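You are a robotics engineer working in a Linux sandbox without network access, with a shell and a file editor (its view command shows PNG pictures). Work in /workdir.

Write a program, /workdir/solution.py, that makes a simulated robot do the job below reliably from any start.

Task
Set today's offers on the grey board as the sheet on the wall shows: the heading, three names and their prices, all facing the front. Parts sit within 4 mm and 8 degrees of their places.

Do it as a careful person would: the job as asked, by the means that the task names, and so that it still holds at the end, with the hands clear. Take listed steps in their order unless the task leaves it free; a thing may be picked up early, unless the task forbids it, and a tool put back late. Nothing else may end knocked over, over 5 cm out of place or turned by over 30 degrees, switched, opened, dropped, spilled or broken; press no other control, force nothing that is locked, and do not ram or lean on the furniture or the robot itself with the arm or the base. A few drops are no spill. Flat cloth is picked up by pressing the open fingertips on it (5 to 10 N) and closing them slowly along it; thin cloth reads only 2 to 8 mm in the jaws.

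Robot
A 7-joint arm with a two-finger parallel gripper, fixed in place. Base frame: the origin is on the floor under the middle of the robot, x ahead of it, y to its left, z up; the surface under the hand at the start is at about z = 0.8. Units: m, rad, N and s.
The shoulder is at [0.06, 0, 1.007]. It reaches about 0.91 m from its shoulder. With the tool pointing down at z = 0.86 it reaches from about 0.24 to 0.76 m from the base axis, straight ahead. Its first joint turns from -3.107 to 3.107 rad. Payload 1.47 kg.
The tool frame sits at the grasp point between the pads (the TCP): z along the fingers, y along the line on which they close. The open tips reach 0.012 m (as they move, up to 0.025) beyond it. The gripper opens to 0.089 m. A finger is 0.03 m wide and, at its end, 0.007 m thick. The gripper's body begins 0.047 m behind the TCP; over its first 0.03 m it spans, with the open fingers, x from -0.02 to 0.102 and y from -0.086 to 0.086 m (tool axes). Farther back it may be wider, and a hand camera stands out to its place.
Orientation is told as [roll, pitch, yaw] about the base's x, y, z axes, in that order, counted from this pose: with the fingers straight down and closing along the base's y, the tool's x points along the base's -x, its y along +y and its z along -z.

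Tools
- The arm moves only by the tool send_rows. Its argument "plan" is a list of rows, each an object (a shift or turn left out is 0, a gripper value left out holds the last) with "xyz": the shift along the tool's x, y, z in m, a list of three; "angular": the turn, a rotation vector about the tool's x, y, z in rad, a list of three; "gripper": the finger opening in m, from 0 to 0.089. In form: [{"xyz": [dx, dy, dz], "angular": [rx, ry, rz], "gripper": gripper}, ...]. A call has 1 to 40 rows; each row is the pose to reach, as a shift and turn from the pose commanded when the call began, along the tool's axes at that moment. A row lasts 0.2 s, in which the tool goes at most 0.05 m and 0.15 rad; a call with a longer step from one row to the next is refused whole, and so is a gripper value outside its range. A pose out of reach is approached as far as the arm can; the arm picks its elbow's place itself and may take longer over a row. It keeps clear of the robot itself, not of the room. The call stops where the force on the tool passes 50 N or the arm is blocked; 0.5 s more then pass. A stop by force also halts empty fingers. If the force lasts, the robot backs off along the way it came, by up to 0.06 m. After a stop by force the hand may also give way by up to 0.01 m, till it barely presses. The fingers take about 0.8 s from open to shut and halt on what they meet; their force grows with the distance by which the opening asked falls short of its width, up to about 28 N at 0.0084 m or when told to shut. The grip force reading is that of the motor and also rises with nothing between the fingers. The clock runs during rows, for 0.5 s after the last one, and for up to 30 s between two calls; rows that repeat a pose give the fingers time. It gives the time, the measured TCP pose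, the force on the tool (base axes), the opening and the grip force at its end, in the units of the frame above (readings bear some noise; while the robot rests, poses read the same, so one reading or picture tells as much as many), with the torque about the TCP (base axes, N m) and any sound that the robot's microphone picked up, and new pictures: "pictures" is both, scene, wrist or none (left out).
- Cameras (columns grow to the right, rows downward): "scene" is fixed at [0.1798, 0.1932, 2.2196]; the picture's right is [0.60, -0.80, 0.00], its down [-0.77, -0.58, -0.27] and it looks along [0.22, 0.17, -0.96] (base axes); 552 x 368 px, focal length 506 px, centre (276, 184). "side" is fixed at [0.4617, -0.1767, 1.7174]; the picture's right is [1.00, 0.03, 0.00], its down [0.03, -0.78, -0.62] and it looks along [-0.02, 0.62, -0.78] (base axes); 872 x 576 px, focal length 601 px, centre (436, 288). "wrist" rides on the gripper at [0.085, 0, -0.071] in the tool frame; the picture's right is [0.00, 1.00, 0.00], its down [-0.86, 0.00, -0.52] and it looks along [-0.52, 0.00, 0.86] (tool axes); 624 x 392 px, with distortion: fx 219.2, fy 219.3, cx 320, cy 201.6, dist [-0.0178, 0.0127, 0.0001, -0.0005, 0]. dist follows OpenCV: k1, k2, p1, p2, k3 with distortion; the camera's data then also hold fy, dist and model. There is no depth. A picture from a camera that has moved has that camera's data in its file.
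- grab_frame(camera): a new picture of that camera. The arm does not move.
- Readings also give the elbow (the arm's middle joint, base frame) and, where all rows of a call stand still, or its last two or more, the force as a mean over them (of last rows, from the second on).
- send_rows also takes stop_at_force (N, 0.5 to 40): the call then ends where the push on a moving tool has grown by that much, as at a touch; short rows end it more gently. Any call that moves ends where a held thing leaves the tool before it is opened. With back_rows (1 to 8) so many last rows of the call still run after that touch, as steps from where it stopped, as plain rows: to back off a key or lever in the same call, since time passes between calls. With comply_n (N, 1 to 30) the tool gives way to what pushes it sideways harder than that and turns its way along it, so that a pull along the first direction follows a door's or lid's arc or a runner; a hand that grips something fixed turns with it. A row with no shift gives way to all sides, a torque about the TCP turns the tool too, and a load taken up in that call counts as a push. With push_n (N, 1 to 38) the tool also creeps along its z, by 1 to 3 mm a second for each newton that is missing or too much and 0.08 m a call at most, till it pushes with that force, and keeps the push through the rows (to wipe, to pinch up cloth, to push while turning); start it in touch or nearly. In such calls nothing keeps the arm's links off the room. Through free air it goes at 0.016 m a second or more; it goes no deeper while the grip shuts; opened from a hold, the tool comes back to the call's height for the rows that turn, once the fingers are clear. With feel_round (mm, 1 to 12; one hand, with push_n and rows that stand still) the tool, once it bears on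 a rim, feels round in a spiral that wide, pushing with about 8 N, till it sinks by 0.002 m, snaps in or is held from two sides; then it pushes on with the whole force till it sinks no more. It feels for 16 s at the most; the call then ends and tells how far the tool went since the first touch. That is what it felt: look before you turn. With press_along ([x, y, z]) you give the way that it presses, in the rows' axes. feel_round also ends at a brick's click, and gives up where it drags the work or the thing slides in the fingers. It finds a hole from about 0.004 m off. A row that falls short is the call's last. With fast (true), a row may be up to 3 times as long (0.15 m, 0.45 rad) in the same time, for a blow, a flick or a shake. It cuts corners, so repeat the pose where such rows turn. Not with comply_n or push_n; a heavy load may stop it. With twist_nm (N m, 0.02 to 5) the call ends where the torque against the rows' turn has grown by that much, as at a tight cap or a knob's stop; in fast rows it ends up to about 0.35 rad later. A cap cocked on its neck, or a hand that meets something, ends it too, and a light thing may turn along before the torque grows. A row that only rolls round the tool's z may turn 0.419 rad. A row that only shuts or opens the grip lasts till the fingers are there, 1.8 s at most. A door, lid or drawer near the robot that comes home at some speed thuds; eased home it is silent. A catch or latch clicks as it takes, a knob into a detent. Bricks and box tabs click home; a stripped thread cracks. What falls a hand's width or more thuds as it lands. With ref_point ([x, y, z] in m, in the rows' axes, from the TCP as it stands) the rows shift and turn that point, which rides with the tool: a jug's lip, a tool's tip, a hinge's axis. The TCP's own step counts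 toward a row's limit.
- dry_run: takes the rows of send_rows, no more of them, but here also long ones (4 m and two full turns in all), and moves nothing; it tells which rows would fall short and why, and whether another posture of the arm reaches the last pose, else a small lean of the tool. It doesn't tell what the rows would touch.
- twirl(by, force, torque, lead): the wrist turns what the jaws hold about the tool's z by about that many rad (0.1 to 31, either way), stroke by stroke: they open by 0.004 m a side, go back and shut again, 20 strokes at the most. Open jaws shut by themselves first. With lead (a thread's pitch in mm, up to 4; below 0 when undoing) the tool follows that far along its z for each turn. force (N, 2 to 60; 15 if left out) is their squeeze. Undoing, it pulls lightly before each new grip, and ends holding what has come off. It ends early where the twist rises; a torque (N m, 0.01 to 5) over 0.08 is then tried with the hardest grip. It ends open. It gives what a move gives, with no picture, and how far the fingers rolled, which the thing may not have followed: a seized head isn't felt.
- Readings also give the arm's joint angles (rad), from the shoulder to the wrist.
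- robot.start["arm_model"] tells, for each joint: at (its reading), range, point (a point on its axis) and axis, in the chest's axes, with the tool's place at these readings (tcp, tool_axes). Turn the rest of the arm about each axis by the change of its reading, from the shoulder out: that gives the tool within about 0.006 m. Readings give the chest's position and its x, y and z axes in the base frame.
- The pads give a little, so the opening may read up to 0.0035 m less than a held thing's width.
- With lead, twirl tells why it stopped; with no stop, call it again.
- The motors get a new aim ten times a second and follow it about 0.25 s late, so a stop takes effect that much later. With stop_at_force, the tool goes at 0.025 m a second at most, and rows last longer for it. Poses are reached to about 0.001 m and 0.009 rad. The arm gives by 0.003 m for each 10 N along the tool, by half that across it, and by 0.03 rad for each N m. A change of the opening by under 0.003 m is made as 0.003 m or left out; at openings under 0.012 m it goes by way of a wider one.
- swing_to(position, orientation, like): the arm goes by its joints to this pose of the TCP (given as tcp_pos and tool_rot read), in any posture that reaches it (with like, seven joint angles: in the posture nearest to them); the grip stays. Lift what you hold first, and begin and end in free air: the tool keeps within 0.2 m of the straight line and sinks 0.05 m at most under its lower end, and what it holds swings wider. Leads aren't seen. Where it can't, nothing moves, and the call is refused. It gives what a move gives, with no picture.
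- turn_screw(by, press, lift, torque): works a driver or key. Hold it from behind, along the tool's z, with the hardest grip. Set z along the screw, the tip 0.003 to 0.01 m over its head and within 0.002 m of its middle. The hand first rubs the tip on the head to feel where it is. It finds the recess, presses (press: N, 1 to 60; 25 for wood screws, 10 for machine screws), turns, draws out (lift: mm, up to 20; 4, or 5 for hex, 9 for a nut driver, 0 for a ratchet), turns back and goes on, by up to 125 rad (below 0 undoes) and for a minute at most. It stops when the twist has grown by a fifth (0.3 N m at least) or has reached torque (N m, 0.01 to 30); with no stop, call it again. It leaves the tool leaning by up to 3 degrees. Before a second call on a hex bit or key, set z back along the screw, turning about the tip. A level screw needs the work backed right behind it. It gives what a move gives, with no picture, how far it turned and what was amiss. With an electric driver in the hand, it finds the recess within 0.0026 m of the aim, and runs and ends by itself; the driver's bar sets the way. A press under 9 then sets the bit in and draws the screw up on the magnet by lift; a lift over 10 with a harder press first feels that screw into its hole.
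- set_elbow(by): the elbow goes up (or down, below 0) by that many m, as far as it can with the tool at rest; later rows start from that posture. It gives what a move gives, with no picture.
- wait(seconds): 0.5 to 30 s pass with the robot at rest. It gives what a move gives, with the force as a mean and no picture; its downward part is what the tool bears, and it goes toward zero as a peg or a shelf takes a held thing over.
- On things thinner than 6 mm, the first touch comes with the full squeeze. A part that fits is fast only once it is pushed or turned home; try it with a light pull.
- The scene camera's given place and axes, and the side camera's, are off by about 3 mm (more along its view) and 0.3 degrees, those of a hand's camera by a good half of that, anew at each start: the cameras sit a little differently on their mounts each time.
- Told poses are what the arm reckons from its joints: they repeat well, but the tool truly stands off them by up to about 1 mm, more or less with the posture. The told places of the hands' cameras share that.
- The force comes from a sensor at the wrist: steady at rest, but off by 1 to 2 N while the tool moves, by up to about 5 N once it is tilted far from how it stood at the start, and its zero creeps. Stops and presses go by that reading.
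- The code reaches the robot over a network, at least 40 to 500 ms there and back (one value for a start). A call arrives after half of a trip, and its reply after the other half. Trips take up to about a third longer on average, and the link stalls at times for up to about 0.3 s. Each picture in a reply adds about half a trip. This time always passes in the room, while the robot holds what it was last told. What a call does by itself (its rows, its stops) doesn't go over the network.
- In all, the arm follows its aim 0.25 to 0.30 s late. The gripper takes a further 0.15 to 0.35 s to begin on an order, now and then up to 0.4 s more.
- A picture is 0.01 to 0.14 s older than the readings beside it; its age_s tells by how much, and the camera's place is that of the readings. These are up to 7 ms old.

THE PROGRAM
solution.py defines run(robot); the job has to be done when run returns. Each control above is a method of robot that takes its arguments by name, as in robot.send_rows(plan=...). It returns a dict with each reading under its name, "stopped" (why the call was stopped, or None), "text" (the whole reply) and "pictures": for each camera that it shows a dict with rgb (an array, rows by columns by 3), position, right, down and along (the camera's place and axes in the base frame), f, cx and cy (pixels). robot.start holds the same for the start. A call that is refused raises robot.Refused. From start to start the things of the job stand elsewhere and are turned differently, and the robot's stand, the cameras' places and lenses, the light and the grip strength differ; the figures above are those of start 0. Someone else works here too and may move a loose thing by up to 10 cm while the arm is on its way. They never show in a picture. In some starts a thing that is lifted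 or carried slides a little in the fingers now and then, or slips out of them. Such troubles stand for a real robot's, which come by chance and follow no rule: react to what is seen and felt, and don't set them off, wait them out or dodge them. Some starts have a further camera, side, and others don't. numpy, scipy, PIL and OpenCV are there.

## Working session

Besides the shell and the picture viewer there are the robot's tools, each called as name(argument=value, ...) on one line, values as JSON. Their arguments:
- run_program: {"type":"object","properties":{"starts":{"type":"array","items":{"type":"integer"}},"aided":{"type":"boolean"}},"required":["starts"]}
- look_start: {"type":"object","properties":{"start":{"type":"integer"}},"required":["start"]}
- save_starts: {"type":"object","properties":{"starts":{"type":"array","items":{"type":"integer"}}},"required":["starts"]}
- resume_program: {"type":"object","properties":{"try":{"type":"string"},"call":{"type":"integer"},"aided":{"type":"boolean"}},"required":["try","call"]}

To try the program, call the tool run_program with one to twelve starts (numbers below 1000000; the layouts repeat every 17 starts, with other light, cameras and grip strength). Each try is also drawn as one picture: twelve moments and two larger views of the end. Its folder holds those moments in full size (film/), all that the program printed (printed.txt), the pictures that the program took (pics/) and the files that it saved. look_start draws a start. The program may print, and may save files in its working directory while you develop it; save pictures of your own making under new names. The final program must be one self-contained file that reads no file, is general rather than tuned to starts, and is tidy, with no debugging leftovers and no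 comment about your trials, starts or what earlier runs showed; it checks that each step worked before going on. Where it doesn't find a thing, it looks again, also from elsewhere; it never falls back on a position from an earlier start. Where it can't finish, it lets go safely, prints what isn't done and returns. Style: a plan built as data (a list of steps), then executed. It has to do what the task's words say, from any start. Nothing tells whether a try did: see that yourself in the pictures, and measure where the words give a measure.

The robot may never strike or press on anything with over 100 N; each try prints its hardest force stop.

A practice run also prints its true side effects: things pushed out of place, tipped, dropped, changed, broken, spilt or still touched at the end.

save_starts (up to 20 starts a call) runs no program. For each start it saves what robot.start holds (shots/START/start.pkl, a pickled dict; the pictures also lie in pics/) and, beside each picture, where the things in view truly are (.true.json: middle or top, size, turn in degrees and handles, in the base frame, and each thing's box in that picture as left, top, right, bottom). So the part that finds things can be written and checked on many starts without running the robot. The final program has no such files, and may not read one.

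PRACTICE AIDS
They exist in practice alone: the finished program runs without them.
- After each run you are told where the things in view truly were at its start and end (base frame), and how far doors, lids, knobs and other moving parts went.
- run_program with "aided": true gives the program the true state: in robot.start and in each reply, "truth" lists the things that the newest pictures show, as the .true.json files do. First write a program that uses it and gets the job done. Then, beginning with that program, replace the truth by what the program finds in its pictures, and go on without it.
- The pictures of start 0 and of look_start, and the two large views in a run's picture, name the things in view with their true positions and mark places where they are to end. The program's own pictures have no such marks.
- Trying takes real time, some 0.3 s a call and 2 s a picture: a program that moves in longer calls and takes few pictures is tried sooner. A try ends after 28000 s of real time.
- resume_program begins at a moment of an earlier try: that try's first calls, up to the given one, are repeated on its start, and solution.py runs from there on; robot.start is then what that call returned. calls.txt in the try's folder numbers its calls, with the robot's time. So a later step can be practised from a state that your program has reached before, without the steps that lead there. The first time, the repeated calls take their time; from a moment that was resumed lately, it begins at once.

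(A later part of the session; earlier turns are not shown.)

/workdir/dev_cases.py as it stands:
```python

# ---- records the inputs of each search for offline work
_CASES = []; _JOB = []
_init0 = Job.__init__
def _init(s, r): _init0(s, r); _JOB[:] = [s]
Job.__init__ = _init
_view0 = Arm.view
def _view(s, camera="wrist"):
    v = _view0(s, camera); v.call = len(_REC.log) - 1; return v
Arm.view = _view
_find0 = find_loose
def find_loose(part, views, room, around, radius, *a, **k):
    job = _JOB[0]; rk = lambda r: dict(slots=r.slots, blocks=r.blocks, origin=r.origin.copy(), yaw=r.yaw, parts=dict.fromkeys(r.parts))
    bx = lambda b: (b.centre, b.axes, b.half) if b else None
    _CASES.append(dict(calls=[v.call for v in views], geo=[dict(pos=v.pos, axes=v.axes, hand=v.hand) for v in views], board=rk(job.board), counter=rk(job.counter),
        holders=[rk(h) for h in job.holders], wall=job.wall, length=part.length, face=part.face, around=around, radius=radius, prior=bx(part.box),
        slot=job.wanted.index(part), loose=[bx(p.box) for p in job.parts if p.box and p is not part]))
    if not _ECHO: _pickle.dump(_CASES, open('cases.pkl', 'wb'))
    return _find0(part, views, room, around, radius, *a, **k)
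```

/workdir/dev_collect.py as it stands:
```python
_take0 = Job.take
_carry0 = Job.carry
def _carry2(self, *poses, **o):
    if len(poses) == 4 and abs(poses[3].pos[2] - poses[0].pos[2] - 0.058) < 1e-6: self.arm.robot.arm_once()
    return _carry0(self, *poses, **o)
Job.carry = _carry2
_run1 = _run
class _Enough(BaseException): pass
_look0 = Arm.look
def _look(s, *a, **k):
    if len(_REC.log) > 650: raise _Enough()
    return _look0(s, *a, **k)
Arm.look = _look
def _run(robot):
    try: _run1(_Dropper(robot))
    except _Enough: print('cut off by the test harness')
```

run_program(starts=[16,3,6,10,14,15], aided=true)

```text
start 16: the program ran to its end; ended at 1883 s after 503 calls; force stops 0; side effects: none; picture: runs/016_start16/film.png
truly, at the start (base frame, m): heading plate middle [0.389, 0.499, 0.83], turned -35.0 degrees; noodle name plate middle [0.329, 0.413, 0.83], turned -35.0 degrees; number seven tile middle [0.631, 0.067, 0.83], turned -39.0 degrees; number eight tile middle [0.589, 0.015, 0.83], turned -39.0 degrees; number zero tile middle [0.639, -0.025, 0.83], turned -39.0 degrees; salt name plate middle [0.27, 0.328, 0.83], turned -35.0 degrees; number eight tile middle [0.722, 0.078, 0.83], turned -39.0 degrees; number two tile middle [0.772, 0.039, 0.83], turned -39.0 degrees; number five tile middle [0.689, -0.065, 0.83], turned -39.0 degrees; vinegar name plate middle [0.359, 0.456, 0.83], turned -35.0 degrees; number seven tile middle [0.763, 0.13, 0.83], turned -39.0 degrees; number four tile middle [0.713, 0.17, 0.83], turned -39.0 degrees; number zero tile middle [0.672, 0.118, 0.83], turned -39.0 degrees; polenta name plate middle [0.3, 0.371, 0.83], turned -35.0 degrees; name plate holder middle [0.329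, 0.413, 0.809], turned -35.0 degrees
truly, at the end (base frame, m): heading plate middle [0.562, 0.28, 0.914], turned -45.0 degrees; noodle name plate middle [0.484, 0.28, 0.888], turned -45.0 degrees; number seven tile middle [0.539, 0.225, 0.888], turned -45.0 degrees; number eight tile middle [0.5, 0.186, 0.862], turned -45.0 degrees; number zero tile middle [0.589, 0.175, 0.888], turned -45.0 degrees; salt name plate middle [0.445, 0.241, 0.862], turned -45.0 degrees; number eight tile middle [0.564, 0.2, 0.888], turned -45.0 degrees; number two tile middle [0.525, 0.161, 0.862], turned -45.0 degrees; number five tile middle [0.55, 0.137, 0.862], turned -45.0 degrees; vinegar name plate middle [0.406, 0.202, 0.836], turned -45.0 degrees; number seven tile middle [0.461, 0.148, 0.836], turned -45.0 degrees; number four tile middle [0.486, 0.122, 0.836], turned -45.0 degrees; number zero tile middle [0.51, 0.098, 0.836], turned -45.0 degrees; offers board middle [0.504, 0.221, 0.851], turned -45.0 degrees; polenta name plate middle [0.298, 0.369, 0.83], turned -35.0 degrees; number three tile middle [0.681, 0.028, 0.83], turned -38.0 degrees
truly, parts that move: left stock cupboard door turns from 0 (shut) to 108 (open) degrees: 0 at the start, 0 to 0 on the way, 0 at the end
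real s 1928 cpu 233

start 3: the program ran to its end; ended at 649 s after 202 calls; force stops 0; side effects: none; picture: runs/016_start3/film.png
truly, at the start (base frame, m): heading plate middle [0.347, 0.524, 0.83], turned -46.0 degrees; noodle name plate middle [0.272, 0.452, 0.83], turned -46.0 degrees; number seven tile middle [0.591, 0.09, 0.83], turned -49.0 degrees; number eight tile middle [0.541, 0.047, 0.83], turned -49.0 degrees; number zero tile middle [0.583, -0.002, 0.83], turned -49.0 degrees; salt name plate middle [0.197, 0.38, 0.83], turned -46.0 degrees; number eight tile middle [0.683, 0.084, 0.83], turned -49.0 degrees; number two tile middle [0.725, 0.036, 0.83], turned -49.0 degrees; number five tile middle [0.625, -0.05, 0.83], turned -49.0 degrees; vinegar name plate middle [0.309, 0.488, 0.83], turned -46.0 degrees; number seven tile middle [0.733, 0.127, 0.83], turned -49.0 degrees; number four tile middle [0.692, 0.176, 0.83], turned -49.0 degrees; number zero tile middle [0.641, 0.133, 0.83], turned -49.0 degrees; offers board middle [0.468, 0.256, 0.851], turned -45.0 degrees
truly, at the end (base frame, m): heading plate middle [0.526, 0.315, 0.914], turned -45.0 degrees; noodle name plate middle [0.448, 0.316, 0.888], turned -45.0 degrees; number seven tile middle [0.426, 0.182, 0.836], turned -46.0 degrees; number eight tile middle [0.465, 0.221, 0.862], turned -45.0 degrees; number zero tile middle [0.475, 0.133, 0.836], turned -45.0 degrees; salt name plate middle [0.409, 0.277, 0.862], turned -45.0 degrees; number eight tile middle [0.529, 0.235, 0.888], turned -45.0 degrees; number two tile middle [0.489, 0.197, 0.862], turned -45.0 degrees; number five tile middle [0.515, 0.172, 0.862], turned -45.0 degrees; vinegar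 name plate middle [0.371, 0.237, 0.836], turned -45.0 degrees; number seven tile middle [0.504, 0.26, 0.888], turned -45.0 degrees; number four tile middle [0.451, 0.158, 0.836], turned -45.0 degrees; number zero tile middle [0.553, 0.211, 0.888], turned -45.0 degrees; offers board middle [0.468, 0.256, 0.851], turned -45.0 degrees; number three tile middle [0.633, 0.041, 0.83], turned -49.0 degrees; polenta name plate middle [0.234, 0.416, 0.83], turned -46.0 degrees
real s 721 cpu 58

start 6: the program ran to its end; ended at 1040 s after 319 calls; force stops 0; side effects: none; picture: runs/016_start6/film.png
truly, at the start (base frame, m): heading plate middle [0.317, 0.529, 0.83], turned -46.0 degrees; noodle name plate middle [0.242, 0.457, 0.83], turned -46.0 degrees; number seven tile middle [0.537, 0.105, 0.83], turned -49.0 degrees; number eight tile middle [0.487, 0.062, 0.83], turned -49.0 degrees; number zero tile middle [0.529, 0.013, 0.83], turned -49.0 degrees; salt name plate middle [0.166, 0.386, 0.83], turned -46.0 degrees; number eight tile middle [0.629, 0.1, 0.83], turned -49.0 degrees; number two tile middle [0.671, 0.052, 0.83], turned -49.0 degrees; number five tile middle [0.571, -0.035, 0.83], turned -49.0 degrees; vinegar name plate middle [0.279, 0.493, 0.83], turned -46.0 degrees; number seven tile middle [0.679, 0.143, 0.83], turned -49.0 degrees; number four tile middle [0.637, 0.192, 0.83], turned -49.0 degrees; number zero tile middle [0.587, 0.148, 0.83], turned -49.0 degrees; number three tile middle [0.579, 0.057, 0.83], turned -49.0 degrees; offers board middle [0.433, 0.292, 0.851], turned -45.0 degrees; number one tile middle [0.621, 0.009, 0.83], turned -49.0 degrees
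truly, at the end (base frame, m): heading plate middle [0.492, 0.35, 0.914], turned -45.0 degrees; noodle name plate middle [0.412, 0.351, 0.888], turned -45.0 degrees; number seven tile middle [0.39, 0.218, 0.836], turned -45.0 degrees; number eight tile middle [0.429, 0.257, 0.862], turned -45.0 degrees; number zero tile middle [0.518, 0.246, 0.888], turned -45.0 degrees; salt name plate middle [0.374, 0.312, 0.862], turned -45.0 degrees; number eight tile middle [0.493, 0.271, 0.888], turned -45.0 degrees; number two tile middle [0.453, 0.232, 0.862], turned -45.0 degrees; number five tile middle [0.479, 0.207, 0.862], turned -45.0 degrees; vinegar name plate middle [0.335, 0.273, 0.836], turned -45.0 degrees; number seven tile middle [0.468, 0.296, 0.888], turned -45.0 degrees; number four tile middle [0.415, 0.193, 0.836], turned -45.0 degrees; number zero tile middle [0.44, 0.169, 0.836], turned -45.0 degrees; offers board middle [0.433, 0.292, 0.851], turned -45.0 degrees; polenta name plate middle [0.204, 0.422, 0.83], turned -46.0 degrees; number three tile middle [0.579, 0.057, 0.83], turned -44.0 degrees
real s 1131 cpu 129

start 10: the program ran to its end; ended at 488 s after 181 calls; force stops 0; side effects: none; picture: runs/016_start10/film.png
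truly, at the start (base frame, m): heading plate middle [0.419, 0.621, 0.83], turned -42.0 degrees; noodle name plate middle [0.35, 0.544, 0.83], turned -42.0 degrees; number seven tile middle [0.612, 0.211, 0.83], turned -46.0 degrees; number eight tile middle [0.565, 0.165, 0.83], turned -46.0 degrees; number zero tile middle [0.609, 0.119, 0.83], turned -46.0 degrees; salt name plate middle [0.28, 0.466, 0.83], turned -42.0 degrees; number eight tile middle [0.704, 0.211, 0.83], turned -46.0 degrees; number two tile middle [0.749, 0.166, 0.83], turned -46.0 degrees; number five tile middle [0.654, 0.074, 0.83], turned -46.0 degrees; vinegar name plate middle [0.384, 0.583, 0.83], turned -42.0 degrees; number seven tile middle [0.751, 0.257, 0.83], turned -46.0 degrees; number four tile middle [0.707, 0.303, 0.83], turned -46.0 degrees; number zero tile middle [0.659, 0.257, 0.83], turned -46.0 degrees; number three tile middle [0.657, 0.165, 0.83], turned -46.0 degrees
truly, at the end (base frame, m): heading plate middle [0.563, 0.421, 0.914], turned -45.0 degrees; noodle name plate middle [0.483, 0.421, 0.888], turned -45.0 degrees; number seven tile middle [0.461, 0.288, 0.836], turned -45.0 degrees; number eight tile middle [0.5, 0.327, 0.862], turned -45.0 degrees; number zero tile middle [0.589, 0.317, 0.888], turned -45.0 degrees; salt name plate middle [0.445, 0.382, 0.862], turned -45.0 degrees; number eight tile middle [0.564, 0.341, 0.888], turned -44.0 degrees; number two tile middle [0.525, 0.303, 0.862], turned -45.0 degrees; number five tile middle [0.549, 0.278, 0.862], turned -45.0 degrees; vinegar name plate middle [0.406, 0.344, 0.836], turned -45.0 degrees; number seven tile middle [0.539, 0.366, 0.888], turned -45.0 degrees; number four tile middle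 [0.486, 0.264, 0.836], turned -45.0 degrees; number zero tile middle [0.511, 0.239, 0.836], turned -45.0 degrees; offers board middle [0.504, 0.362, 0.851], turned -45.0 degrees; polenta name plate middle [0.316, 0.507, 0.83], turned -42.0 degrees; number three tile middle [0.657, 0.166, 0.83], turned -45.0 degrees
real s 581 cpu 15

start 14: the program ran to its end; ended at 395 s after 158 calls; force stops 0; side effects: none; picture: runs/016_start14/film.png
truly, at the start (base frame, m): heading plate middle [0.254, 0.621, 0.83], turned -38.0 degrees; noodle name plate middle [0.19, 0.54, 0.83], turned -38.0 degrees; number seven tile middle [0.529, 0.251, 0.83], turned -42.0 degrees; number eight tile middle [0.484, 0.202, 0.83], turned -42.0 degrees; number zero tile middle [0.532, 0.159, 0.83], turned -42.0 degrees; salt name plate middle [0.125, 0.458, 0.83], turned -38.0 degrees; number eight tile middle [0.62, 0.257, 0.83], turned -42.0 degrees; number two tile middle [0.668, 0.214, 0.83], turned -42.0 degrees; number five tile middle [0.579, 0.116, 0.83], turned -42.0 degrees; vinegar name plate middle [0.222, 0.58, 0.83], turned -38.0 degrees; number seven tile middle [0.665, 0.306, 0.83], turned -42.0 degrees; number four tile middle [0.617, 0.349, 0.83], turned -42.0 degrees; number zero tile middle [0.573, 0.3, 0.83], turned -42.0 degrees; polenta name plate middle [0.158, 0.499, 0.83], turned -38.0 degrees; name plate holder middle [0.19, 0.54, 0.809], turned -38.0 degrees; offers board middle [0.398, 0.398, 0.851], turned -45.0 degrees
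truly, at the end (base frame, m): heading plate middle [0.456, 0.457, 0.914], turned -45.0 degrees; noodle name plate middle [0.377, 0.457, 0.888], turned -45.0 degrees; number seven tile middle [0.355, 0.324, 0.836], turned -45.0 degrees; number eight tile middle [0.457, 0.377, 0.888], turned -45.0 degrees; number zero tile middle [0.404, 0.275, 0.836], turned -45.0 degrees; salt name plate middle [0.339, 0.418, 0.862], turned -45.0 degrees; number eight tile middle [0.394, 0.363, 0.862], turned -45.0 degrees; number two tile middle [0.419, 0.338, 0.862], turned -45.0 degrees; number five tile middle [0.443, 0.313, 0.862], turned -45.0 degrees; vinegar name plate middle [0.3, 0.379, 0.836], turned -45.0 degrees; number seven tile middle [0.433, 0.402, 0.888], turned -45.0 degrees; number four tile middle [0.38, 0.299, 0.836], turned -45.0 degrees; number zero tile middle [0.482, 0.352, 0.888], turned -45.0 degrees; offers board middle [0.398, 0.398, 0.851], turned -45.0 degrees; polenta name plate middle [0.158, 0.499, 0.83], turned -38.0 degrees; name plate holder middle [0.19, 0.54, 0.809], turned -38.0 degrees
real s 464 cpu 15

start 15: the program ran to its end; ended at 1605 s after 392 calls; force stops 0; side effects: none; picture: runs/016_start15/film.png
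truly, at the start (base frame, m): heading plate middle [0.318, 0.61, 0.83], turned -52.0 degrees; noodle name plate middle [0.236, 0.546, 0.83], turned -52.0 degrees; number seven tile middle [0.547, 0.214, 0.83], turned -51.0 degrees; number eight tile middle [0.496, 0.172, 0.83], turned -51.0 degrees; number zero tile middle [0.536, 0.122, 0.83], turned -51.0 degrees; salt name plate middle [0.154, 0.481, 0.83], turned -52.0 degrees; number eight tile middle [0.639, 0.205, 0.83], turned -51.0 degrees; number two tile middle [0.679, 0.155, 0.83], turned -51.0 degrees; number five tile middle [0.576, 0.073, 0.83], turned -51.0 degrees; vinegar name plate middle [0.277, 0.578, 0.83], turned -52.0 degrees; number seven tile middle [0.69, 0.247, 0.83], turned -51.0 degrees; number four tile middle [0.65, 0.296, 0.83], turned -51.0 degrees; number zero tile middle [0.599, 0.255, 0.83], turned -51.0 degrees; polenta name plate middle [0.195, 0.514, 0.83], turned -52.0 degrees; offers board middle [0.433, 0.362, 0.851], turned -45.0 degrees; name plate holder middle [0.236, 0.546, 0.809], turned -52.0 degrees
truly, at the end (base frame, m): heading plate middle [0.491, 0.421, 0.914], turned -45.0 degrees; noodle name plate middle [0.413, 0.421, 0.888], turned -45.0 degrees; number seven tile middle [0.391, 0.289, 0.836], turned -45.0 degrees; number eight tile middle [0.429, 0.328, 0.862], turned -45.0 degrees; number zero tile middle [0.44, 0.239, 0.836], turned -45.0 degrees; salt name plate middle [0.374, 0.383, 0.862], turned -45.0 degrees; number eight tile middle [0.493, 0.341, 0.888], turned -45.0 degrees; number two tile middle [0.454, 0.303, 0.862], turned -45.0 degrees; number five tile middle [0.479, 0.278, 0.862], turned -45.0 degrees; vinegar name plate middle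 [0.335, 0.344, 0.836], turned -45.0 degrees; number seven tile middle [0.469, 0.366, 0.888], turned -45.0 degrees; number four tile middle [0.416, 0.264, 0.836], turned -45.0 degrees; number zero tile middle [0.518, 0.317, 0.888], turned -45.0 degrees; offers board middle [0.433, 0.362, 0.851], turned -45.0 degrees; number three tile middle [0.587, 0.164, 0.83], turned -51.0 degrees; polenta name plate middle [0.195, 0.514, 0.83], turned -52.0 degrees
solution.py:958: RuntimeWarning: overflow encountered in square
  on_edge = sum(0.5 / (1 + (gaps[at] / slack) ** 2) for gaps in (self.gaps, self.any_gaps))
Not done: set name 1 (the fallen part was not found).
real s 1743 cpu 330
```

```bash
cd /workdir && python3 summ.py 'runs/016_*' | cut -c1-620
```

```text
016_start10 179 BELIEFboard [ -9 -17 0  [153]share0.179 rack0.96 
  final min 0.966
016_start14 157 BELIEFboard [-18 -32 0  [74]share0.048 rack0.95 
  final min 0.948
016_start15 390 BELIEFboard [ 7 -30 0  
  [31]drop R.04e1[-85 26 74] up [-0.02 -0.01 1. ] c.05e1 R.04e74[-227 -131 47] up [ 0.33 0.41 -0.85] c.01e121 R.20e10[-95 25 93] up [ 0.01 -0.78 0.63] c.00e1 R.01e176[ 2 178 58] up [0.99 0.09 0.13] c.00e179 R.00e136[-199 -192 26] up [-0.71 0.68 -0.19] c.00e211 R.00e243[ 69 -163 33] up [0.39 0.87 0.31] c.00e352 
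  [84]TROUBLE 1 Trouble('the fallen part was not found')  R.07e0[-84 26 75] up [-0.03 0.01 1. ] c.03e1 R.04e49[-240 -100 78] up [-0.75 0.65 0.09] c.06e113 R.20e14[-97 18 97] up [ 0.06 0.72 -0.69] c.01e1 R.16e158[ -9 164 57] up [ 0.99 0.11 -0.11] c.00e188 R.04e1[-84 26 74] up [0.01 0. 1. ] c.01e1 R.01e326[ 180 -165 36] up [-0.63 0.74 0.25] c.00e293 
  [133]TROUBLE 1 Trouble('the fallen part was not found')  R.05e1[-84 26 75] up [-0. 0. 1.] c.04e1 R.03e173[-16 184 51] up [-0.31 -0.66 0.69] c.00e190 R.22e39[-121 12 97] up [ 0.03 0.72 -0.69] c0.0e0 R.15e139[-44 158 55] up [ 1. -0. -0.] c.00e185 R.00e187[ -89 -162 37] up [-0.38 0.72 0.57] c.01e165 R.04e504[ 391 -144 25] up [-0.11 -0.1 0.99] c.04e530 
  [183]TROUBLE 1 Trouble('the fallen part was not found')  FAILED [190]share0.229 rack0.88 [202]share0.604 rack0.85 [205]share0.637 BELIEFholder [ 16 -47 0  rack0.99 BELIEFholder [ 22 -79 0  rack0.99 
  final min -0.606 R.56e1[-77 -1 68] up [-0.01 0.76 0.65] c.49e1F drag[-24 -0 0 c.60e1F <w48 m4 r-40 p38 >p-53> c.63e1 c.70e1F <w48 m4 r0 p38 >p-52> c.27e2F <w8 m4 r-0 p-37 >p52> c.33e1F <w8 m4 r0 p0> 
  final min 0.927
016_start16 501 BELIEFholder [-28 -36 0  
  [51]drop R.88e0[-179 -3 22] up [ 0. 1. -0.] c.76e0f drag[-67 67 0  c.76e1 c.76e1f <w48 m4 r0 p0 >p-0> c.76e0f <w48 m4 r0 p-37 >p53> c.59e0F <w8 m4 r0 p-0 >p-0> c.46e1F <w8 m4 r0 p45 >p-45> c.66e0F <w8 m4 r0 p-0> BELIEFholder [ 23 -42 0  rack0.98 
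  [179]drop R.68e1[221 -50 42] up [0. 0. 1.] c.70e1F <w8 m4 r-0 p-0> BELIEFholder [26 -2 0  rack0.99 
  [208]drop R.41e1[135 -92 4] up [0. 1. 0.] c.39e1f <w48 m4 r0 p-0 >p-0> c.37e1f <w30 m4 r0 p52 >p-38> c.20e0F <w8 m4 r-0 p-0> 
  [259]SLIP R.39e1[ -9 -156 4] up [-0. 1. 0.] c.35e1f <w30 m4 r0 p-0 >p-0> c.36e1f <w30 m4 r-0 p52 >p-37> c.21e3F <w30 m4 r0 p-38 >p52> c.38e0f <w30 m4 r-0 p52 >p-37> c.27F <w30 m4 r-0 p-38 >p52> c.38e0f <w30 m4 r-0 p52 >p-37> c.27e1F <w30 m4 r-0 p-38 >p53> c.35e2f <w30 m4 r0 p52 >p-38> c.30F <w30 m4 r-0 p-38 >p53> c.38e0f <w30 m4 r0 p52 >p-38> 
  [419]TROUBLE 7 Trouble('the fallen part could not be stood up')  c.27e0F <w8 m4 r0 p-0> BELIEFboard [ 34 -38 0  [485]share0.241 rack0.94 
  final min 0.935
016_start3 200 
  [31]drop R.55e1[-111 19 100] up [-0. 0. 1.] c.42e2F <w8 m4 r-0 p0> 
  [66]drop R.59e1[-67 -76 48] up [ 0. -0. 1.] c.57e1F <w8 m4 r-0 p-0> 
  [129]drop R.67e2[255 5 41] up [-0. 0. 1.] c.75e2F <w8 m4 r-0 p-0> BELIEFboard [ 15 -11 0  [157]share0.128 rack0.98 
  final min 0.951
016_start6 317 BELIEFboard [ 2 -19 0  [50]share0.204 rack0.92 
  [73]drop R.57e0[147 34 4] up [-0. 1. -0.] c.39e1F drag[ 0 88 0 c.47e0F c.46e0F c.47e0F drag[14 -6 0  c.49e0F <w48 m4 r-0 p38 >p37> c.38e1F <w30 m1 r0 p45 >p-45> TOUCH[1.362 0.542 1.558 c.44e0 c.34e1F <w30 m4 r0 p-0 >p-0> c.40e1F <w30 m4 r0 p53 >p-38> c.22e0F <w8 m4 r0 p0> 
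  [229]drop R.68e0[248 -10 42] up [-0. 0. 1.] c.59e0F <w8 m4 r-0 p-0 >p0> c.20e0F <w8 m4 r-0 p0> 
  final min 0.887
```

```bash
cd /workdir && ls && wc -l src/* && cat build.sh mkfinal.py && cat src/p10_base*
```

```text
boardset.py
build.sh
cam.py
common.py
crops.py
cs.py
dev.py
dev_cases.py
dev_collect.py
dev_drop.py
dev_force.py
dev_tail.py
drops.py
dropset.py
ed.py
gripset.py
mkcases.py
mkfinal.py
mont.py
pic.py
pics
recase.py
replay.py
runs
shots
showdrop.py
showlog.py
slides.py
solution.py
src
start0
stuckset.py
summ.py
t1.py
t10.py
t11.py
t12.py
t13.py
t14.py
t2.py
t3.py
t4.py
t5.py
t6.py
t7.py
t8.py
t9.py
tc.py
tchain.py
tclue.py
tdrag.py
tface.py
tg2.py
tj.py
tloc.py
tmoved.py
tmp
tnull.py
told.py
tplan.py
tstuck.py
  205 src/p10_base.py
  189 src/p20_racks.py
   98 src/p25_read.py
  204 src/p30_arm.py
   78 src/p35_grip.py
  263 src/p40_loose.py
  188 src/p45_regrasp.py
  606 src/p50_job.py
   36 src/x_survey.py
 1867 total
if [ "$1" = drop ]; then cat src/p[0-9]*.py dev_tail.py dev_drop.py $2 dev_collect.py dev_cases.py > solution.py; else cat src/p[0-9]*.py dev_tail.py dev_cases.py > solution.py; fi
python3 -c "import solution"
import ast, glob, re, sys
text = "".join(open(f).read() for f in sorted(glob.glob('src/p[0-9]*.py')))
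lines = text.split("\n"); kill = set()
for node in ast.walk(ast.parse(text)):
    if isinstance(node, ast.Expr) and isinstance(node.value, ast.Call) and getattr(node.value.func, 'id', '') == 'log':
        kill |= set(range(node.lineno - 1, node.end_lineno))
text = "\n".join(l for i, l in enumerate(lines) if i not in kill)
text = text.replace("part.box, merit = find_loose(part, views, self.room(part)", "part.box, _ = find_loose(part, views, self.room(part)")
text = text.replace("            except Exception as trouble:\n                if self.arm.holding", "            except Exception:\n                if self.arm.holding")
open(sys.argv[1] if len(sys.argv) > 1 else 'solution.py', 'w').write(text)
for i, l in enumerate(text.split("\n")):
    if len(l) > 120: print('long', i + 1, len(l))
"""Sets the day's offers on the stepped grey board as the sheet on the wall shows them.

The hand camera surveys the board, the sheet and the two holders. Every field of the sheet is
paired with the part that looks the same, the pairs become a list of steps, and the steps are run.
Units: m, rad, N.
"""
import copy
from dataclasses import dataclass, field, replace
from itertools import islice, product

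import cv2
import numpy as np
from scipy.ndimage import binary_fill_holes, gaussian_filter1d, minimum_filter1d
from scipy.optimize import least_squares, linear_sum_assignment
from scipy.spatial.transform import Rotation

UP = np.array([0.0, 0.0, 1.0])

# The things of the job. A rack's frame: x to the right as seen from the front, y to the back,
# z up from the counter. A slot is (x, y, height of its rim, length of the part that it takes).
COUNTER_Z, COUNTER_FRONT, COUNTER_SIDE, DOOR_EDGE = 0.8, -0.235, 0.4, 0.021
HEIGHT, THICK, EDGE_RADIUS = 0.048, 0.008, 0.0008
HEADING, NAME, TILE = 0.16, 0.11, 0.03
SLOT_DEPTH, SLOT_PLAY = 0.012, 0.0012
BOARD_SLOTS = ([(0.0, 0.0825, 0.102, HEADING)]
               + [(-0.056, 0.0275 - 0.055 * row, 0.076 - 0.026 * row, NAME) for row in range(3)]
               + [(0.022 + 0.035 * col, 0.0275 - 0.055 * row, 0.076 - 0.026 * row, TILE)
                  for row in range(3) for col in range(3)])
BOARD_BLOCKS = [((-0.12, -0.0955 + 0.055 * k, 0.0), (0.12, 0.0955, 0.024 + 0.026 * k)) for k in range(4)]
PLATE_BLOCKS = [((-0.095, -0.125, 0.0), (0.095, 0.125, 0.018))]
TILE_BLOCKS = [((-0.1, -0.125, 0.0), (0.1, 0.125, 0.018))]
PLATE_SLOTS = [(0.0, 0.052 * (k - 2), 0.018, HEADING if k == 4 else NAME) for k in range(5)]
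TILE_SLOTS = [(0.064 * (col - 1), 0.066 * (row - 1.5), 0.018, TILE)
              for row in range(4) for col in range(3)]
FREE_SPOTS = [(x, y) for y in (-0.165, -0.185) for x in (0.0, -0.04, 0.04, -0.08, 0.08)]

# The arm and its hand.
TOOL_DOWN = np.diag([-1.0, 1.0, -1.0])
ARM_LENGTH, WRIST_OFFSET, TOOL_LENGTH = 0.6487, 0.076, 0.247
SHOULDER = np.array([0.06, 0.0, 1.007])
WRIST_RANGE = 2.8
WIDE_OPEN, AJAR = 0.089, 0.024
WALL_ROOM = 0.068
SAFE_Z = 0.99
GRIP_HEIGHT, MOST_SLIDE = HEIGHT + 0.002, 0.024
MOST_LEAN = np.radians(56)


class Trouble(Exception):
    """A step did not work."""


class Dropped(Trouble):
    """The part has left the fingers."""


def turn(axes, *angles):
    return Rotation.from_euler(axes, angles[0] if len(angles) == 1 else angles).as_matrix()


def wrap(angle):
    return (angle + np.pi) % (2 * np.pi) - np.pi


def unit(vectors):
    return vectors / np.maximum(np.linalg.norm(vectors, axis=-1, keepdims=True), 1e-12)


# ---------------------------------------------------------------- pictures

class View:
    """A picture with its camera. 'hand' is the tool's pose and opening for the hand camera."""

    def __init__(self, picture, hand=None):
        rgb = np.asarray(picture["rgb"], np.float32) / 255 + 1e-3
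        top, low = rgb.max(2), rgb.min(2)
        grey = (low > 0.7 * top) & (top >= np.percentile(top, 60)) & (top < 0.98)
        white = np.median(rgb[grey], 0) if grey.sum() > 500 else np.full(3, 0.6)
        self.rgb = (rgb / white).astype(np.float32)
        self.pos = np.array(picture["position"], float)
        self.axes = Rotation.from_matrix([picture["right"], picture["down"], picture["along"]]).as_matrix()
        self.focal = np.array([picture["f"], picture.get("fy") or picture["f"]], float)
        self.centre = np.array([picture["cx"], picture["cy"]], float)
        self.dist = np.zeros(5) if picture.get("dist") is None else np.array(picture["dist"], float)
        self.hand = hand

    def shifted(self, error):
        """The same picture from a camera that is off by 'error' (shift and turn in its own axes)."""
        view = copy.copy(self)
        view.pos = self.pos + error[:3] @ self.axes
        view.axes = Rotation.from_rotvec(error[3:]).as_matrix() @ self.axes
        return view

    def within(self, origin, axes):
        """The same view, told in another frame."""
        if self.hand is not None:
            self.hand_mask()
        view = copy.copy(self)
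        view.pos, view.axes = (self.pos - origin) @ axes, self.axes @ axes
        return view

    def project(self, points):
        local = (points - self.pos) @ self.axes.T
        x, y = np.moveaxis(np.clip(local[..., :2] / np.maximum(local[..., 2:], 1e-6), -3, 3), -1, 0)
        k1, k2, p1, p2, k3 = self.dist
        r2 = x * x + y * y
        gain = 1 + r2 * (k1 + r2 * (k2 + r2 * k3))
        bent = np.stack([x * gain + 2 * p1 * x * y + p2 * (r2 + 2 * x * x),
                         y * gain + 2 * p2 * x * y + p1 * (r2 + 2 * y * y)], -1)
        return bent * self.focal + self.centre

    def shows(self, points, margin=3):
        """Which points lie in the picture and are not behind the hand."""
        pixels = self.project(points)
        size = np.array(self.rgb.shape[1::-1])
        seen = ((pixels >= margin) & (pixels <= size - 1 - margin)).all(-1)
        seen &= (points - self.pos) @ self.axes[2] > 0.01
        if self.hand is not None:
            at = np.clip(np.round(pixels).astype(int), 0, size - 1)
            seen &= ~self.hand_mask()[at[..., 1], at[..., 0]]
        return seen

    def hand_mask(self):
        if not hasattr(self, "_hand_mask"):
            tcp, axes, opening = self.hand
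            tip = 0.026 - 0.013 * max(0.0, (opening - 0.03) / 0.06) ** 2
            inner = opening / 2 - 0.001
            links = [((inner, inner + 0.011), (tip - 0.025, tip + 0.002)),
                     ((inner, inner + 0.02), (tip - 0.055, tip - 0.016)),
                     ((0.0, 0.06), (-0.062, -0.046)),
                     ((inner - 0.004, inner + 0.042), (-0.062, tip - 0.055)),
                     ((inner, 0.058 + 0.4 * opening), (-0.062, tip - 0.062))]
            mask = np.zeros(self.rgb.shape[:2], np.uint8)
            for side in (-1, 1):
                for ys, zs in links:
                    corners = np.array([(x, side * y, z) for x in (-0.018, 0.018) for y in ys for z in zs])
                    hull = cv2.convexHull(np.round(self.project(tcp + corners @ axes.T)).astype(np.int32))
                    cv2.fillConvexPoly(mask, hull, 1)
            self._hand_mask = mask > 0
        return self._hand_mask

    def sample(self, points):
        """The colours at a grid of points."""
        pixels = self.project(points).astype(np.float32)
        return cv2.remap(self.rgb, pixels[..., 0], pixels[..., 1], cv2.INTER_LINEAR,
                         borderMode=cv2.BORDER_REPLICATE)


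def grid(centre, x_axis, y_axis, width, height, step):
    """Points on a plane, as rows (from +y down to -y) by columns, with 'centre' in the middle."""
    nx, ny = int(round(width / step / 2)), int(round(height / step / 2))
    xs, ys = np.arange(-nx, nx + 1) * step, np.arange(ny, -ny - 1, -1) * step
    return centre + xs[None, :, None] * x_axis + ys[:, None, None] * y_axis


def chroma(rgb):
    return (rgb.max(-1) - rgb.min(-1)) / (rgb.max(-1) + 0.03)


def is_wood(rgb):
    red, green, blue = np.moveaxis(rgb, -1, 0)
    return (blue < 0.72 * red) & (blue > 0.2 * red) & (green > 0.55 * red) & (green < 0.88 * red)


def best_match(layers, yaws, points):
    """The best place and turn of a pattern. layers: (map, function of local x, y giving weights)."""
    step = np.linalg.norm(points[0, 1] - points[0, 0])
    x_axis, y_axis = unit(points[0, 1] - points[0, 0]), unit(points[0, 0] - points[1, 0])
    offsets = grid(np.zeros(3), x_axis, y_axis, 0.36, 0.36, step)
    best = (-np.inf, None, None)
    for yaw in yaws:
        x, y, _ = np.moveaxis(offsets @ turn("z", yaw), -1, 0)
        score = sum(cv2.filter2D(image, -1, weights(x, y).astype(np.float32), borderType=cv2.BORDER_CONSTANT)
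                    for image, weights in layers)
        at = np.unravel_index(score.argmax(), score.shape)
        if score[at] > best[0]:
            best = (float(score[at]), points[at], yaw)
    return best


def spot_board(views):
    """The score (1 is perfect), rough place and turn of the board, from its pattern of dark slots."""
    step = 0.003
    points = grid(np.array([0.35, 0.0, COUNTER_Z]), np.eye(3)[0], np.eye(3)[1], 1.1, 1.7, step)
    area = sum(slot[3] for slot in BOARD_SLOTS) * 0.006 / step ** 2
    layers = []
    for rim in sorted({slot[2] for slot in BOARD_SLOTS}):
        darkness, count = np.zeros((2,) + points.shape[:2], np.float32)
        for view in views:
            rgb = view.sample(points + rim * UP)
            light = np.log(rgb.mean(2) + 0.03)
            groove = cv2.morphologyEx(light, cv2.MORPH_BLACKHAT, np.ones((5, 5), np.uint8))
            seen = view.shows(points + rim * UP)
            darkness += np.clip(groove / 0.5, 0, 1) * seen * (cv2.blur(chroma(rgb), (7, 7)) < 0.25)
            count += seen
        slots = [slot for slot in BOARD_SLOTS if slot[2] == rim]

        def weights(x, y, slots=slots):
            off = np.abs(y - slots[0][1])
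            along = np.any([np.abs(x - slot[0]) < slot[3] / 2 for slot in slots], 0)
            beside = (off > 0.008) & (off < 0.014) & (np.abs(x) < 0.12)
            return ((off < 0.003) * np.where(along, 1.0, -0.5 * (np.abs(x) < 0.12)) - 0.4 * beside) / area
        layers.append((darkness / np.maximum(count, 1), weights))
    coarse = best_match(layers, np.radians(np.arange(-180, 1, 3)), points)
    return best_match(layers, coarse[2] + np.radians([-2, -1, 0, 1, 2]), points)
```

```bash
cd /workdir && cat src/p40_loose*
```

```text
# ---------------------------------------------------------------- finding a part that has fallen

@dataclass
class Box:
    """A solid by its middle, its axes and its half sizes. A part's front is its -y side, its top +z."""
    centre: np.ndarray
    axes: np.ndarray
    half: np.ndarray
    kind: str = "part"

    @classmethod
    def on(cls, rack, low, high, kind):
        return cls(rack.world(np.add(low, high) / 2), rack.axes, np.subtract(high, low) / 2, kind)

    def points(self, counts=(2, 2, 2)):
        spread = np.meshgrid(*(np.linspace(-size, size, count) for size, count in zip(self.half, counts)))
        return self.centre + np.stack(spread, -1).reshape(-1, 3) @ self.axes.T


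class Room:
    """All that is known to stand in the room, as boxes and as a map of heights."""
    CELL, CELLS = 0.001, 1400

    def __init__(self, counter, wall, racks, loose=()):
        self.counter = counter
        front, side = COUNTER_FRONT, COUNTER_SIDE
        self.boxes = [Box.on(counter, (-side, front + DOOR_EDGE, -0.8), (side, wall, 0.0), "counter"),
                      Box.on(counter, (-side, front, -0.8), (side, front + DOOR_EDGE, 0.0), "other"),
                      Box.on(counter, (-0.7, wall, -0.8), (0.7, 0.7, 1.0), "other"),
                      Box.on(counter, (-0.7, -0.7, -0.8), (-side - 0.02, wall, 0.17), "other"), *loose]
        for rack in racks:
            kind = "board" if rack.slots is BOARD_SLOTS else "holder"
            self.boxes += [Box.on(rack, *block, kind) for block in rack.blocks]
            for slot, (x, y, rim, length) in enumerate(rack.slots):
                half = np.array([length + SLOT_PLAY, THICK + SLOT_PLAY, 0.0002]) / 2
                self.boxes.append(Box.on(rack, (x, y, rim) - half, (x, y, rim) + half, "slot"))
                if slot in rack.parts:
                    self.boxes.append(Box.on(rack, *rack.part_box(slot), "part"))
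        self.heights = np.zeros((self.CELLS, self.CELLS), np.float32)
        for box in sorted(self.boxes, key=lambda box: box.centre[2] + box.half[2]):
            top = box.centre[2] + box.half[2] - SLOT_DEPTH * (box.kind == "slot")
            cv2.fillConvexPoly(self.heights, cv2.convexHull(self.cells(box.points())), float(top))

    def cells(self, points):
        cells = self.counter.local(points)[..., :2] / self.CELL + self.CELLS / 2
        return np.round(cells).astype(np.int32).clip(0, self.CELLS - 1)

    def grown(self, margin):
        """The room with all things wider by the margin (or narrower, below 0)."""
        room, size = copy.copy(self), 2 * int(round(abs(margin) / self.CELL)) + 1
        room.heights = (cv2.dilate if margin > 0 else cv2.erode)(self.heights, np.ones((size, size), np.uint8))
        return room

    def clearance(self, points):
        cells = self.cells(points)
        return points[..., 2] - self.heights[cells[..., 1], cells[..., 0]]

    def clear_height(self, poses, points):
        """How high the TCP has to be for these points of the hand to pass over all but the wall."""
        gaps = [self.clearance(pose.pos + points @ pose.frame.T) for pose in poses]
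        return max(pose.pos[2] - gap[gap > -0.4].min(initial=1.0) for pose, gap in zip(poses, gaps))

    def draw(self, view):
        """For each pixel: how far the known room is, and the number of the box's side that shows there."""
        rows, columns = view.rgb.shape[:2]
        pixels = np.dstack(np.meshgrid(np.arange(columns), np.arange(rows))).reshape(-1, 1, 2)
        flat = cv2.undistortPoints((pixels - view.centre) / view.focal, np.eye(3), view.dist)
        rays = unit(np.insert(flat, 2, 1.0, axis=2) @ view.axes).reshape(rows, columns, 3)
        depth, label = np.full((rows, columns), 9.0), np.full((rows, columns), 3)
        for number, box in enumerate(self.boxes):
            window = np.s_[:, :]
            if box.half.max() < 0.2:
                corners = view.project(box.points()).astype(int).clip(0)
                (left, top), (right, bottom) = corners.min(0), corners.max(0) + 3
                window = np.s_[top:bottom, left:right]
            way, eye = rays[window] @ box.axes + 1e-12, (view.pos - box.centre) @ box.axes
            enter, leave = (-np.sign(way) * box.half - eye) / way, ((np.sign(way) * box.half - eye) / way).min(2)
            hit = (0 < enter.max(2)) & (enter.max(2) < np.minimum(leave, depth[window]))
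            depth[window][hit], label[window][hit] = enter.max(2)[hit], 3 * number + enter.argmax(2)[hit]
        return depth, label


def edge_directions(picture):
    """For each of twelve directions, the pixels on a sharp edge that runs about that way."""
    opponent = unit(np.array([[1, 1, 1], [1, 0, -1], [1, -2, 1]], np.float32))
    smooth = cv2.GaussianBlur(picture @ opponent.T, (0, 0), 0.9)
    dx, dy = (cv2.Sobel(smooth, cv2.CV_32F, 1 - k, k, scale=125) for k in (0, 1))
    light, steepness = smooth[..., 0], np.hypot(dx, dy)
    bands = np.array_split(np.argsort(light.ravel()), 10)
    levels = [light.ravel()[band].mean() for band in bands]
    grains = np.minimum.accumulate([np.percentile(steepness.reshape(-1, 3)[band], 30, axis=0) for band in bands])
    least = np.dstack([np.interp(light, levels, np.maximum(3.5 * grain, 8.0)) for grain in grains.T])
    dx, dy, steepness = dx / least, dy / least, (steepness / least).max(2).astype(np.float32)
    edges = cv2.Canny((100 * dx).astype(np.int16), (100 * dy).astype(np.int16), 100, 150, L2gradient=True) > 0
    edges &= cv2.morphologyEx(steepness, cv2.MORPH_TOPHAT, np.ones((5, 5), np.uint8)) > 0.7
    doubled = np.angle(((dy - 1j * dx) ** 2).sum(2))
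    return [edges & (np.abs(wrap(doubled - k * np.pi / 6)) < 0.6) for k in range(12)]


def distance_to(mask):
    return cv2.distanceTransform((~mask).astype(np.uint8), cv2.DIST_L2, 5)


def find_moved(rack, view):
    """The rack where the view shows it, up to 0.12 m from where it was, and the share of its edges that agree."""
    gaps = np.array([distance_to(edges) for edges in edge_directions(np.log(view.rgb + 0.08))])
    edges, size = rack.edges(view, True, 0.015)[0], np.array(view.rgb.shape[1::-1])
    shifts = grid(np.zeros(3), *rack.axes.T[:2], 0.24, 0.24, 0.004).reshape(-1, 3)
    found = []
    for yaw in rack.yaw + np.radians(np.arange(-30, 31, 3)):
        points, along = rack.origin + edges[:, 0] @ turn("z", yaw).T, edges[:, 1] @ turn("z", yaw).T
        slant = np.arctan2(*(view.project(points + 0.001 * along) - view.project(points)).T[::-1])
        columns, rows = np.round(view.project(points + shifts[:, None])).astype(int).clip(0, size - 1).T
        gap = gaps[np.round(slant * 12 / np.pi).astype(int)[:, None] % 12, rows, columns]
        scores = (1 / (1 + (gap / 2.5) ** 2)).mean(0)
        found.append((scores.max(), replace(rack, origin=rack.origin + shifts[scores.argmax()], yaw=yaw)))
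    fits = [fit_rack(rough, [view], (5, 3, 2), (0.005, 0.005, 0.0001, 0.03), with_parts=True)
            for _, rough in sorted(found, key=lambda entry: -entry[0])[:4]]
    return max(fits, key=lambda fit: fit[2])[::2]


class Clues:
    """What a view shows that the known room does not explain: edges, and patches of the part's colour."""

    def __init__(self, view, room, part):
        self.view = view
        self.depth, label = room.draw(view)
        kinds = np.array([box.kind for box in room.boxes])[label // 3]
        patch = self.colour_patch(part, kinds, label % 3 == 2)
        screened = (distance_to(patch > 0) < 5) & (part.length > TILE)
        blind = ((kinds == "part") & ~screened) | (kinds == "other") | ((kinds == "counter") & (label != 2))
        blind |= view.hand_mask()
        blind[[0, -1]] = blind[:, [0, -1]] = True
        self.open = distance_to(blind) > 2.5
        shades = np.random.default_rng(0).random((label.max() + 1, 3), np.float32)
        seen, known = edge_directions(np.log(view.rgb + 0.08)), edge_directions(shades[label])
        fresh = self.open & (distance_to(kinds == "slot") > 0)
        self.any_gaps = np.array([distance_to(edges) for edges in seen])
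        self.gaps = np.array([distance_to(edges & fresh & (distance_to(old) > 2.5)) for edges, old in zip(seen, known)])
        self.patch = patch * self.open

    def colour_patch(self, part, kinds, level):
        """1 where the part's colour shows, -1 where another does, and between where the view cannot tell."""
        rgb = cv2.GaussianBlur(self.view.rgb, (0, 0), 0.8)
        colour = np.median(part.face.reshape(-1, 3), 0)
        hue_gap = np.abs(rgb / rgb.sum(2, keepdims=True) - colour / colour.sum()).sum(2)
        if part.length > TILE:
            alike = cv2.morphologyEx((hue_gap < 0.2).astype(np.uint8), cv2.MORPH_CLOSE, np.ones((7, 7), np.uint8))
            return 2.0 * alike - 1
        light, treads = rgb.mean(2), level & (kinds == "board")
        grey = np.percentile(light[treads], 80) if treads.any() else 0.5
        sure = (light > 1.35 * grey) | ((distance_to(kinds != "holder") > 2) & (light > 0.5 * grey))
        sure &= distance_to(kinds == "counter") > 2
        return np.where(hue_gap > 0.16, -1.0, np.where(sure, 1.0, -0.3 * (kinds != "counter")))

    def pixels(self, points):
        """Rows and columns of the points, and which of them the view can tell about."""
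        size = np.array(self.open.shape[::-1])
        columns, rows = np.moveaxis(np.round(self.view.project(points)).astype(int).clip(0, size - 1), -1, 0)
        near = np.linalg.norm(points - self.view.pos, axis=-1) < self.depth[rows, columns] + 0.003
        return rows, columns, self.open[rows, columns] & near

    def hint(self, points):
        """How much there is to be explained near each point."""
        rows, columns, clear = self.pixels(points)
        busy = cv2.GaussianBlur(10.0 * (self.gaps.min(0) == 0) * (self.patch > -1) + 2 * self.patch.clip(0), (0, 0), 10)
        return np.where(clear, np.minimum(busy[rows, columns], 1.0), 0.2)

    def support(self, centres, axes, half, slack):
        """How well boxes at these places agree with the view: the sum over points, and their number."""
        ends = np.array([(x, y, z) for y in (-1, 1) for x, z in ((0, -1), (0, 1), (-1, 0), (1, 0))])
        along = np.abs(ends[:, ::-1]) * [1, 0, 1]
        rim = ends[:, None] + np.linspace(-0.8, 0.8, 5)[:, None] * along[:, None]

        def placed(points):
            return self.pixels(centres[:, None, None] + np.einsum("nij,ekj->neki", axes, points, optimize=True))
        rows, columns, clear = placed(rim * (half - 0.0003))
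        eye = np.einsum("nji,nj->ni", axes, self.view.pos - centres)
        clear &= (eye[:, None] * ends > half).any(2)[..., None]
        slant = np.arctan2(rows[..., -1] - rows[..., 0], columns[..., -1] - columns[..., 0])
        at = np.round(slant * 12 / np.pi).astype(int)[..., None] % 12, rows, columns
        on_edge = sum(0.5 / (1 + (gaps[at] / slack) ** 2) for gaps in (self.gaps, self.any_gaps))
        rows, columns, seen = placed(rim[:, ::2] * (half - 0.001 - 0.0005 * slack))
        inside = seen * np.minimum(self.patch[rows, columns], 0.4 * slack)
        return (clear * (on_edge - 0.35)).sum((1, 2)) + 0.6 * inside.sum((1, 2)), clear.sum((1, 2))


def find_loose(part, views, room, around, radius, seed=0):
    """The box of a part that lies about somewhere in the views, and how sure that is (1 is perfect)."""
    chance = np.random.default_rng(seed)
    half = np.array([part.length, THICK, HEIGHT]) / 2
    clues, narrow, wide = [Clues(view, room, part) for view in views], room.grown(-0.001), room.grown(0.002)
    corners = Box(np.zeros(3), np.eye(3), half).points((5, 2, 5))

    def merit(centres, axes, slack):
        body = centres[:, None] + np.einsum("nij,kj->nki", axes, corners)
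        sunk = np.minimum(-narrow.clearance(body).min(1), 0.012 / slack ** 2)
        afloat = np.minimum(wide.clearance(body).min(1), 0.012)
        unreal = (np.maximum(sunk, afloat) - 0.0012 * slack).clip(0)
        return sum(each.support(centres, axes, half, slack)[0] for each in clues) - 500 * len(views) * unreal

    ground = grid(around, *room.counter.axes.T[:2], 2 * radius, 2 * radius, 0.004).reshape(-1, 3)
    ground = ground - room.clearance(ground)[:, None] * UP
    places = (ground[:, None] + np.arange(0.004, 0.045, 0.005)[:, None] * UP).reshape(-1, 3)
    places = places[np.abs(places[:, 2] - COUNTER_Z - 0.07) < 0.08]
    hints = np.exp(np.mean([np.log(each.hint(places) + 0.02) for each in clues], 0)) ** 5
    count = 40000
    centres = places[chance.choice(len(places), count, p=hints / hints.sum())] + chance.normal(0, 0.002, (count, 3))
    upright = Rotation.from_matrix(np.array([np.roll(np.eye(3), k, 0) for k in chance.integers(0, 3, count)]))
    leaning = Rotation.from_rotvec(chance.normal(0, 0.5, (count, 3)) * (chance.random((count, 1)) < 0.5))
    axes = (leaning * Rotation.from_euler("z", chance.uniform(0, np.pi, count)) * upright).as_matrix()
    for k, slot in enumerate(box for box in room.boxes if box.kind == "slot"):
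        centres[k], axes[k] = slot.centre + (HEIGHT / 2 - SLOT_DEPTH) * UP, slot.axes
    if part.box:
        centres[-100:], axes[-100:] = part.box.centre + chance.normal(0, 0.001, (100, 3)), part.box.axes
    for keep, slack, rounds in ((2500, 4.0, 10), (800, 3.0, 20), (250, 2.0, 40), (60, 1.3, 80), (15, 1.0, 120)):
        merits = merit(centres, axes, slack)
        best = np.argsort(-merits)[:keep]
        centres, axes, merits = centres[best], axes[best], merits[best]
        for _ in range(rounds):
            stride = 0.0005 * slack * chance.lognormal(0, 0.8, (keep, 1))
            new_centres = centres + stride * chance.normal(size=(keep, 3))
            swing = 1.5 * stride * chance.normal(size=(keep, 3)) / np.hypot(np.roll(half, 1), np.roll(half, 2))
            new_axes = axes @ Rotation.from_rotvec(swing).as_matrix()
            new_merits = merit(new_centres, new_axes, slack)
            better = new_merits > merits
            centres[better], axes[better], merits[better] = new_centres[better], new_axes[better], new_merits[better]
    best = merits.argmax()
    points = sum(each.support(centres, axes, half, 1.0)[1][best] for each in clues)
    return levelled(Box(centres[best], axes[best], half), room), merits[best] / (0.65 * points + 15)


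def levelled(box, room):
    """The box set flat on what is under it, if it very nearly lies so."""
    upward = np.abs(box.axes[2]).argmax()
    axis = box.axes[:, upward] * np.sign(box.axes[2, upward])
    righting = unit(np.cross(axis, UP)) * np.arccos(min(axis[2], 1.0))
    flat = replace(box, axes=Rotation.from_rotvec(righting).as_matrix() @ box.axes)
    gap = room.grown(-0.001).clearance(flat.points((5, 3, 5))).min()
    flat.centre = flat.centre - gap * UP
    return flat if np.abs(flat.points() - box.points()).max() < 0.003 else box


def facing(part, box, views, room):
    """The box turned so that its front and top are the part's, and whether the lettering was seen."""
    def agreement(axes):
        middle = box.centre + axes @ [0, -THICK / 2, SLOT_DEPTH / 2]
        points = grid(middle, axes[:, 0], axes[:, 2], part.length, HEIGHT - SLOT_DEPTH, 0.0006)
        found = []
        for view in views:
            sight = points + np.linspace(0.004, 0.12, 30)[:, None, None, None] * unit(view.pos - points)
            clear = view.shows(points) & (room.clearance(sight).min(0) > 0)
            clear = distance_to(np.pad(~clear[1:-1, 1:-1], 1, constant_values=True)) > 5
            if unit(view.pos - middle) @ -axes[:, 1] > 0.25 and clear.mean() > 0.4:
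                seen, known = (clear * strokes(picture[..., 1], 2.0) for picture in (view.sample(points), part.face))
                match = cv2.matchTemplate(np.pad(seen, 4), known, cv2.TM_CCORR).max()
                found.append(match / (np.linalg.norm(seen) * np.linalg.norm(known) + 1e-9))
        return max(found, default=0.5)
    turns = [box.axes * signs for signs in ((1, 1, 1), (-1, -1, 1), (-1, 1, -1), (1, -1, -1))]
    scores = [agreement(axes) + 0.01 * axes[2, 2] for axes in turns]
    return replace(box, axes=turns[np.argmax(scores)]), max(scores) > 0.6
```

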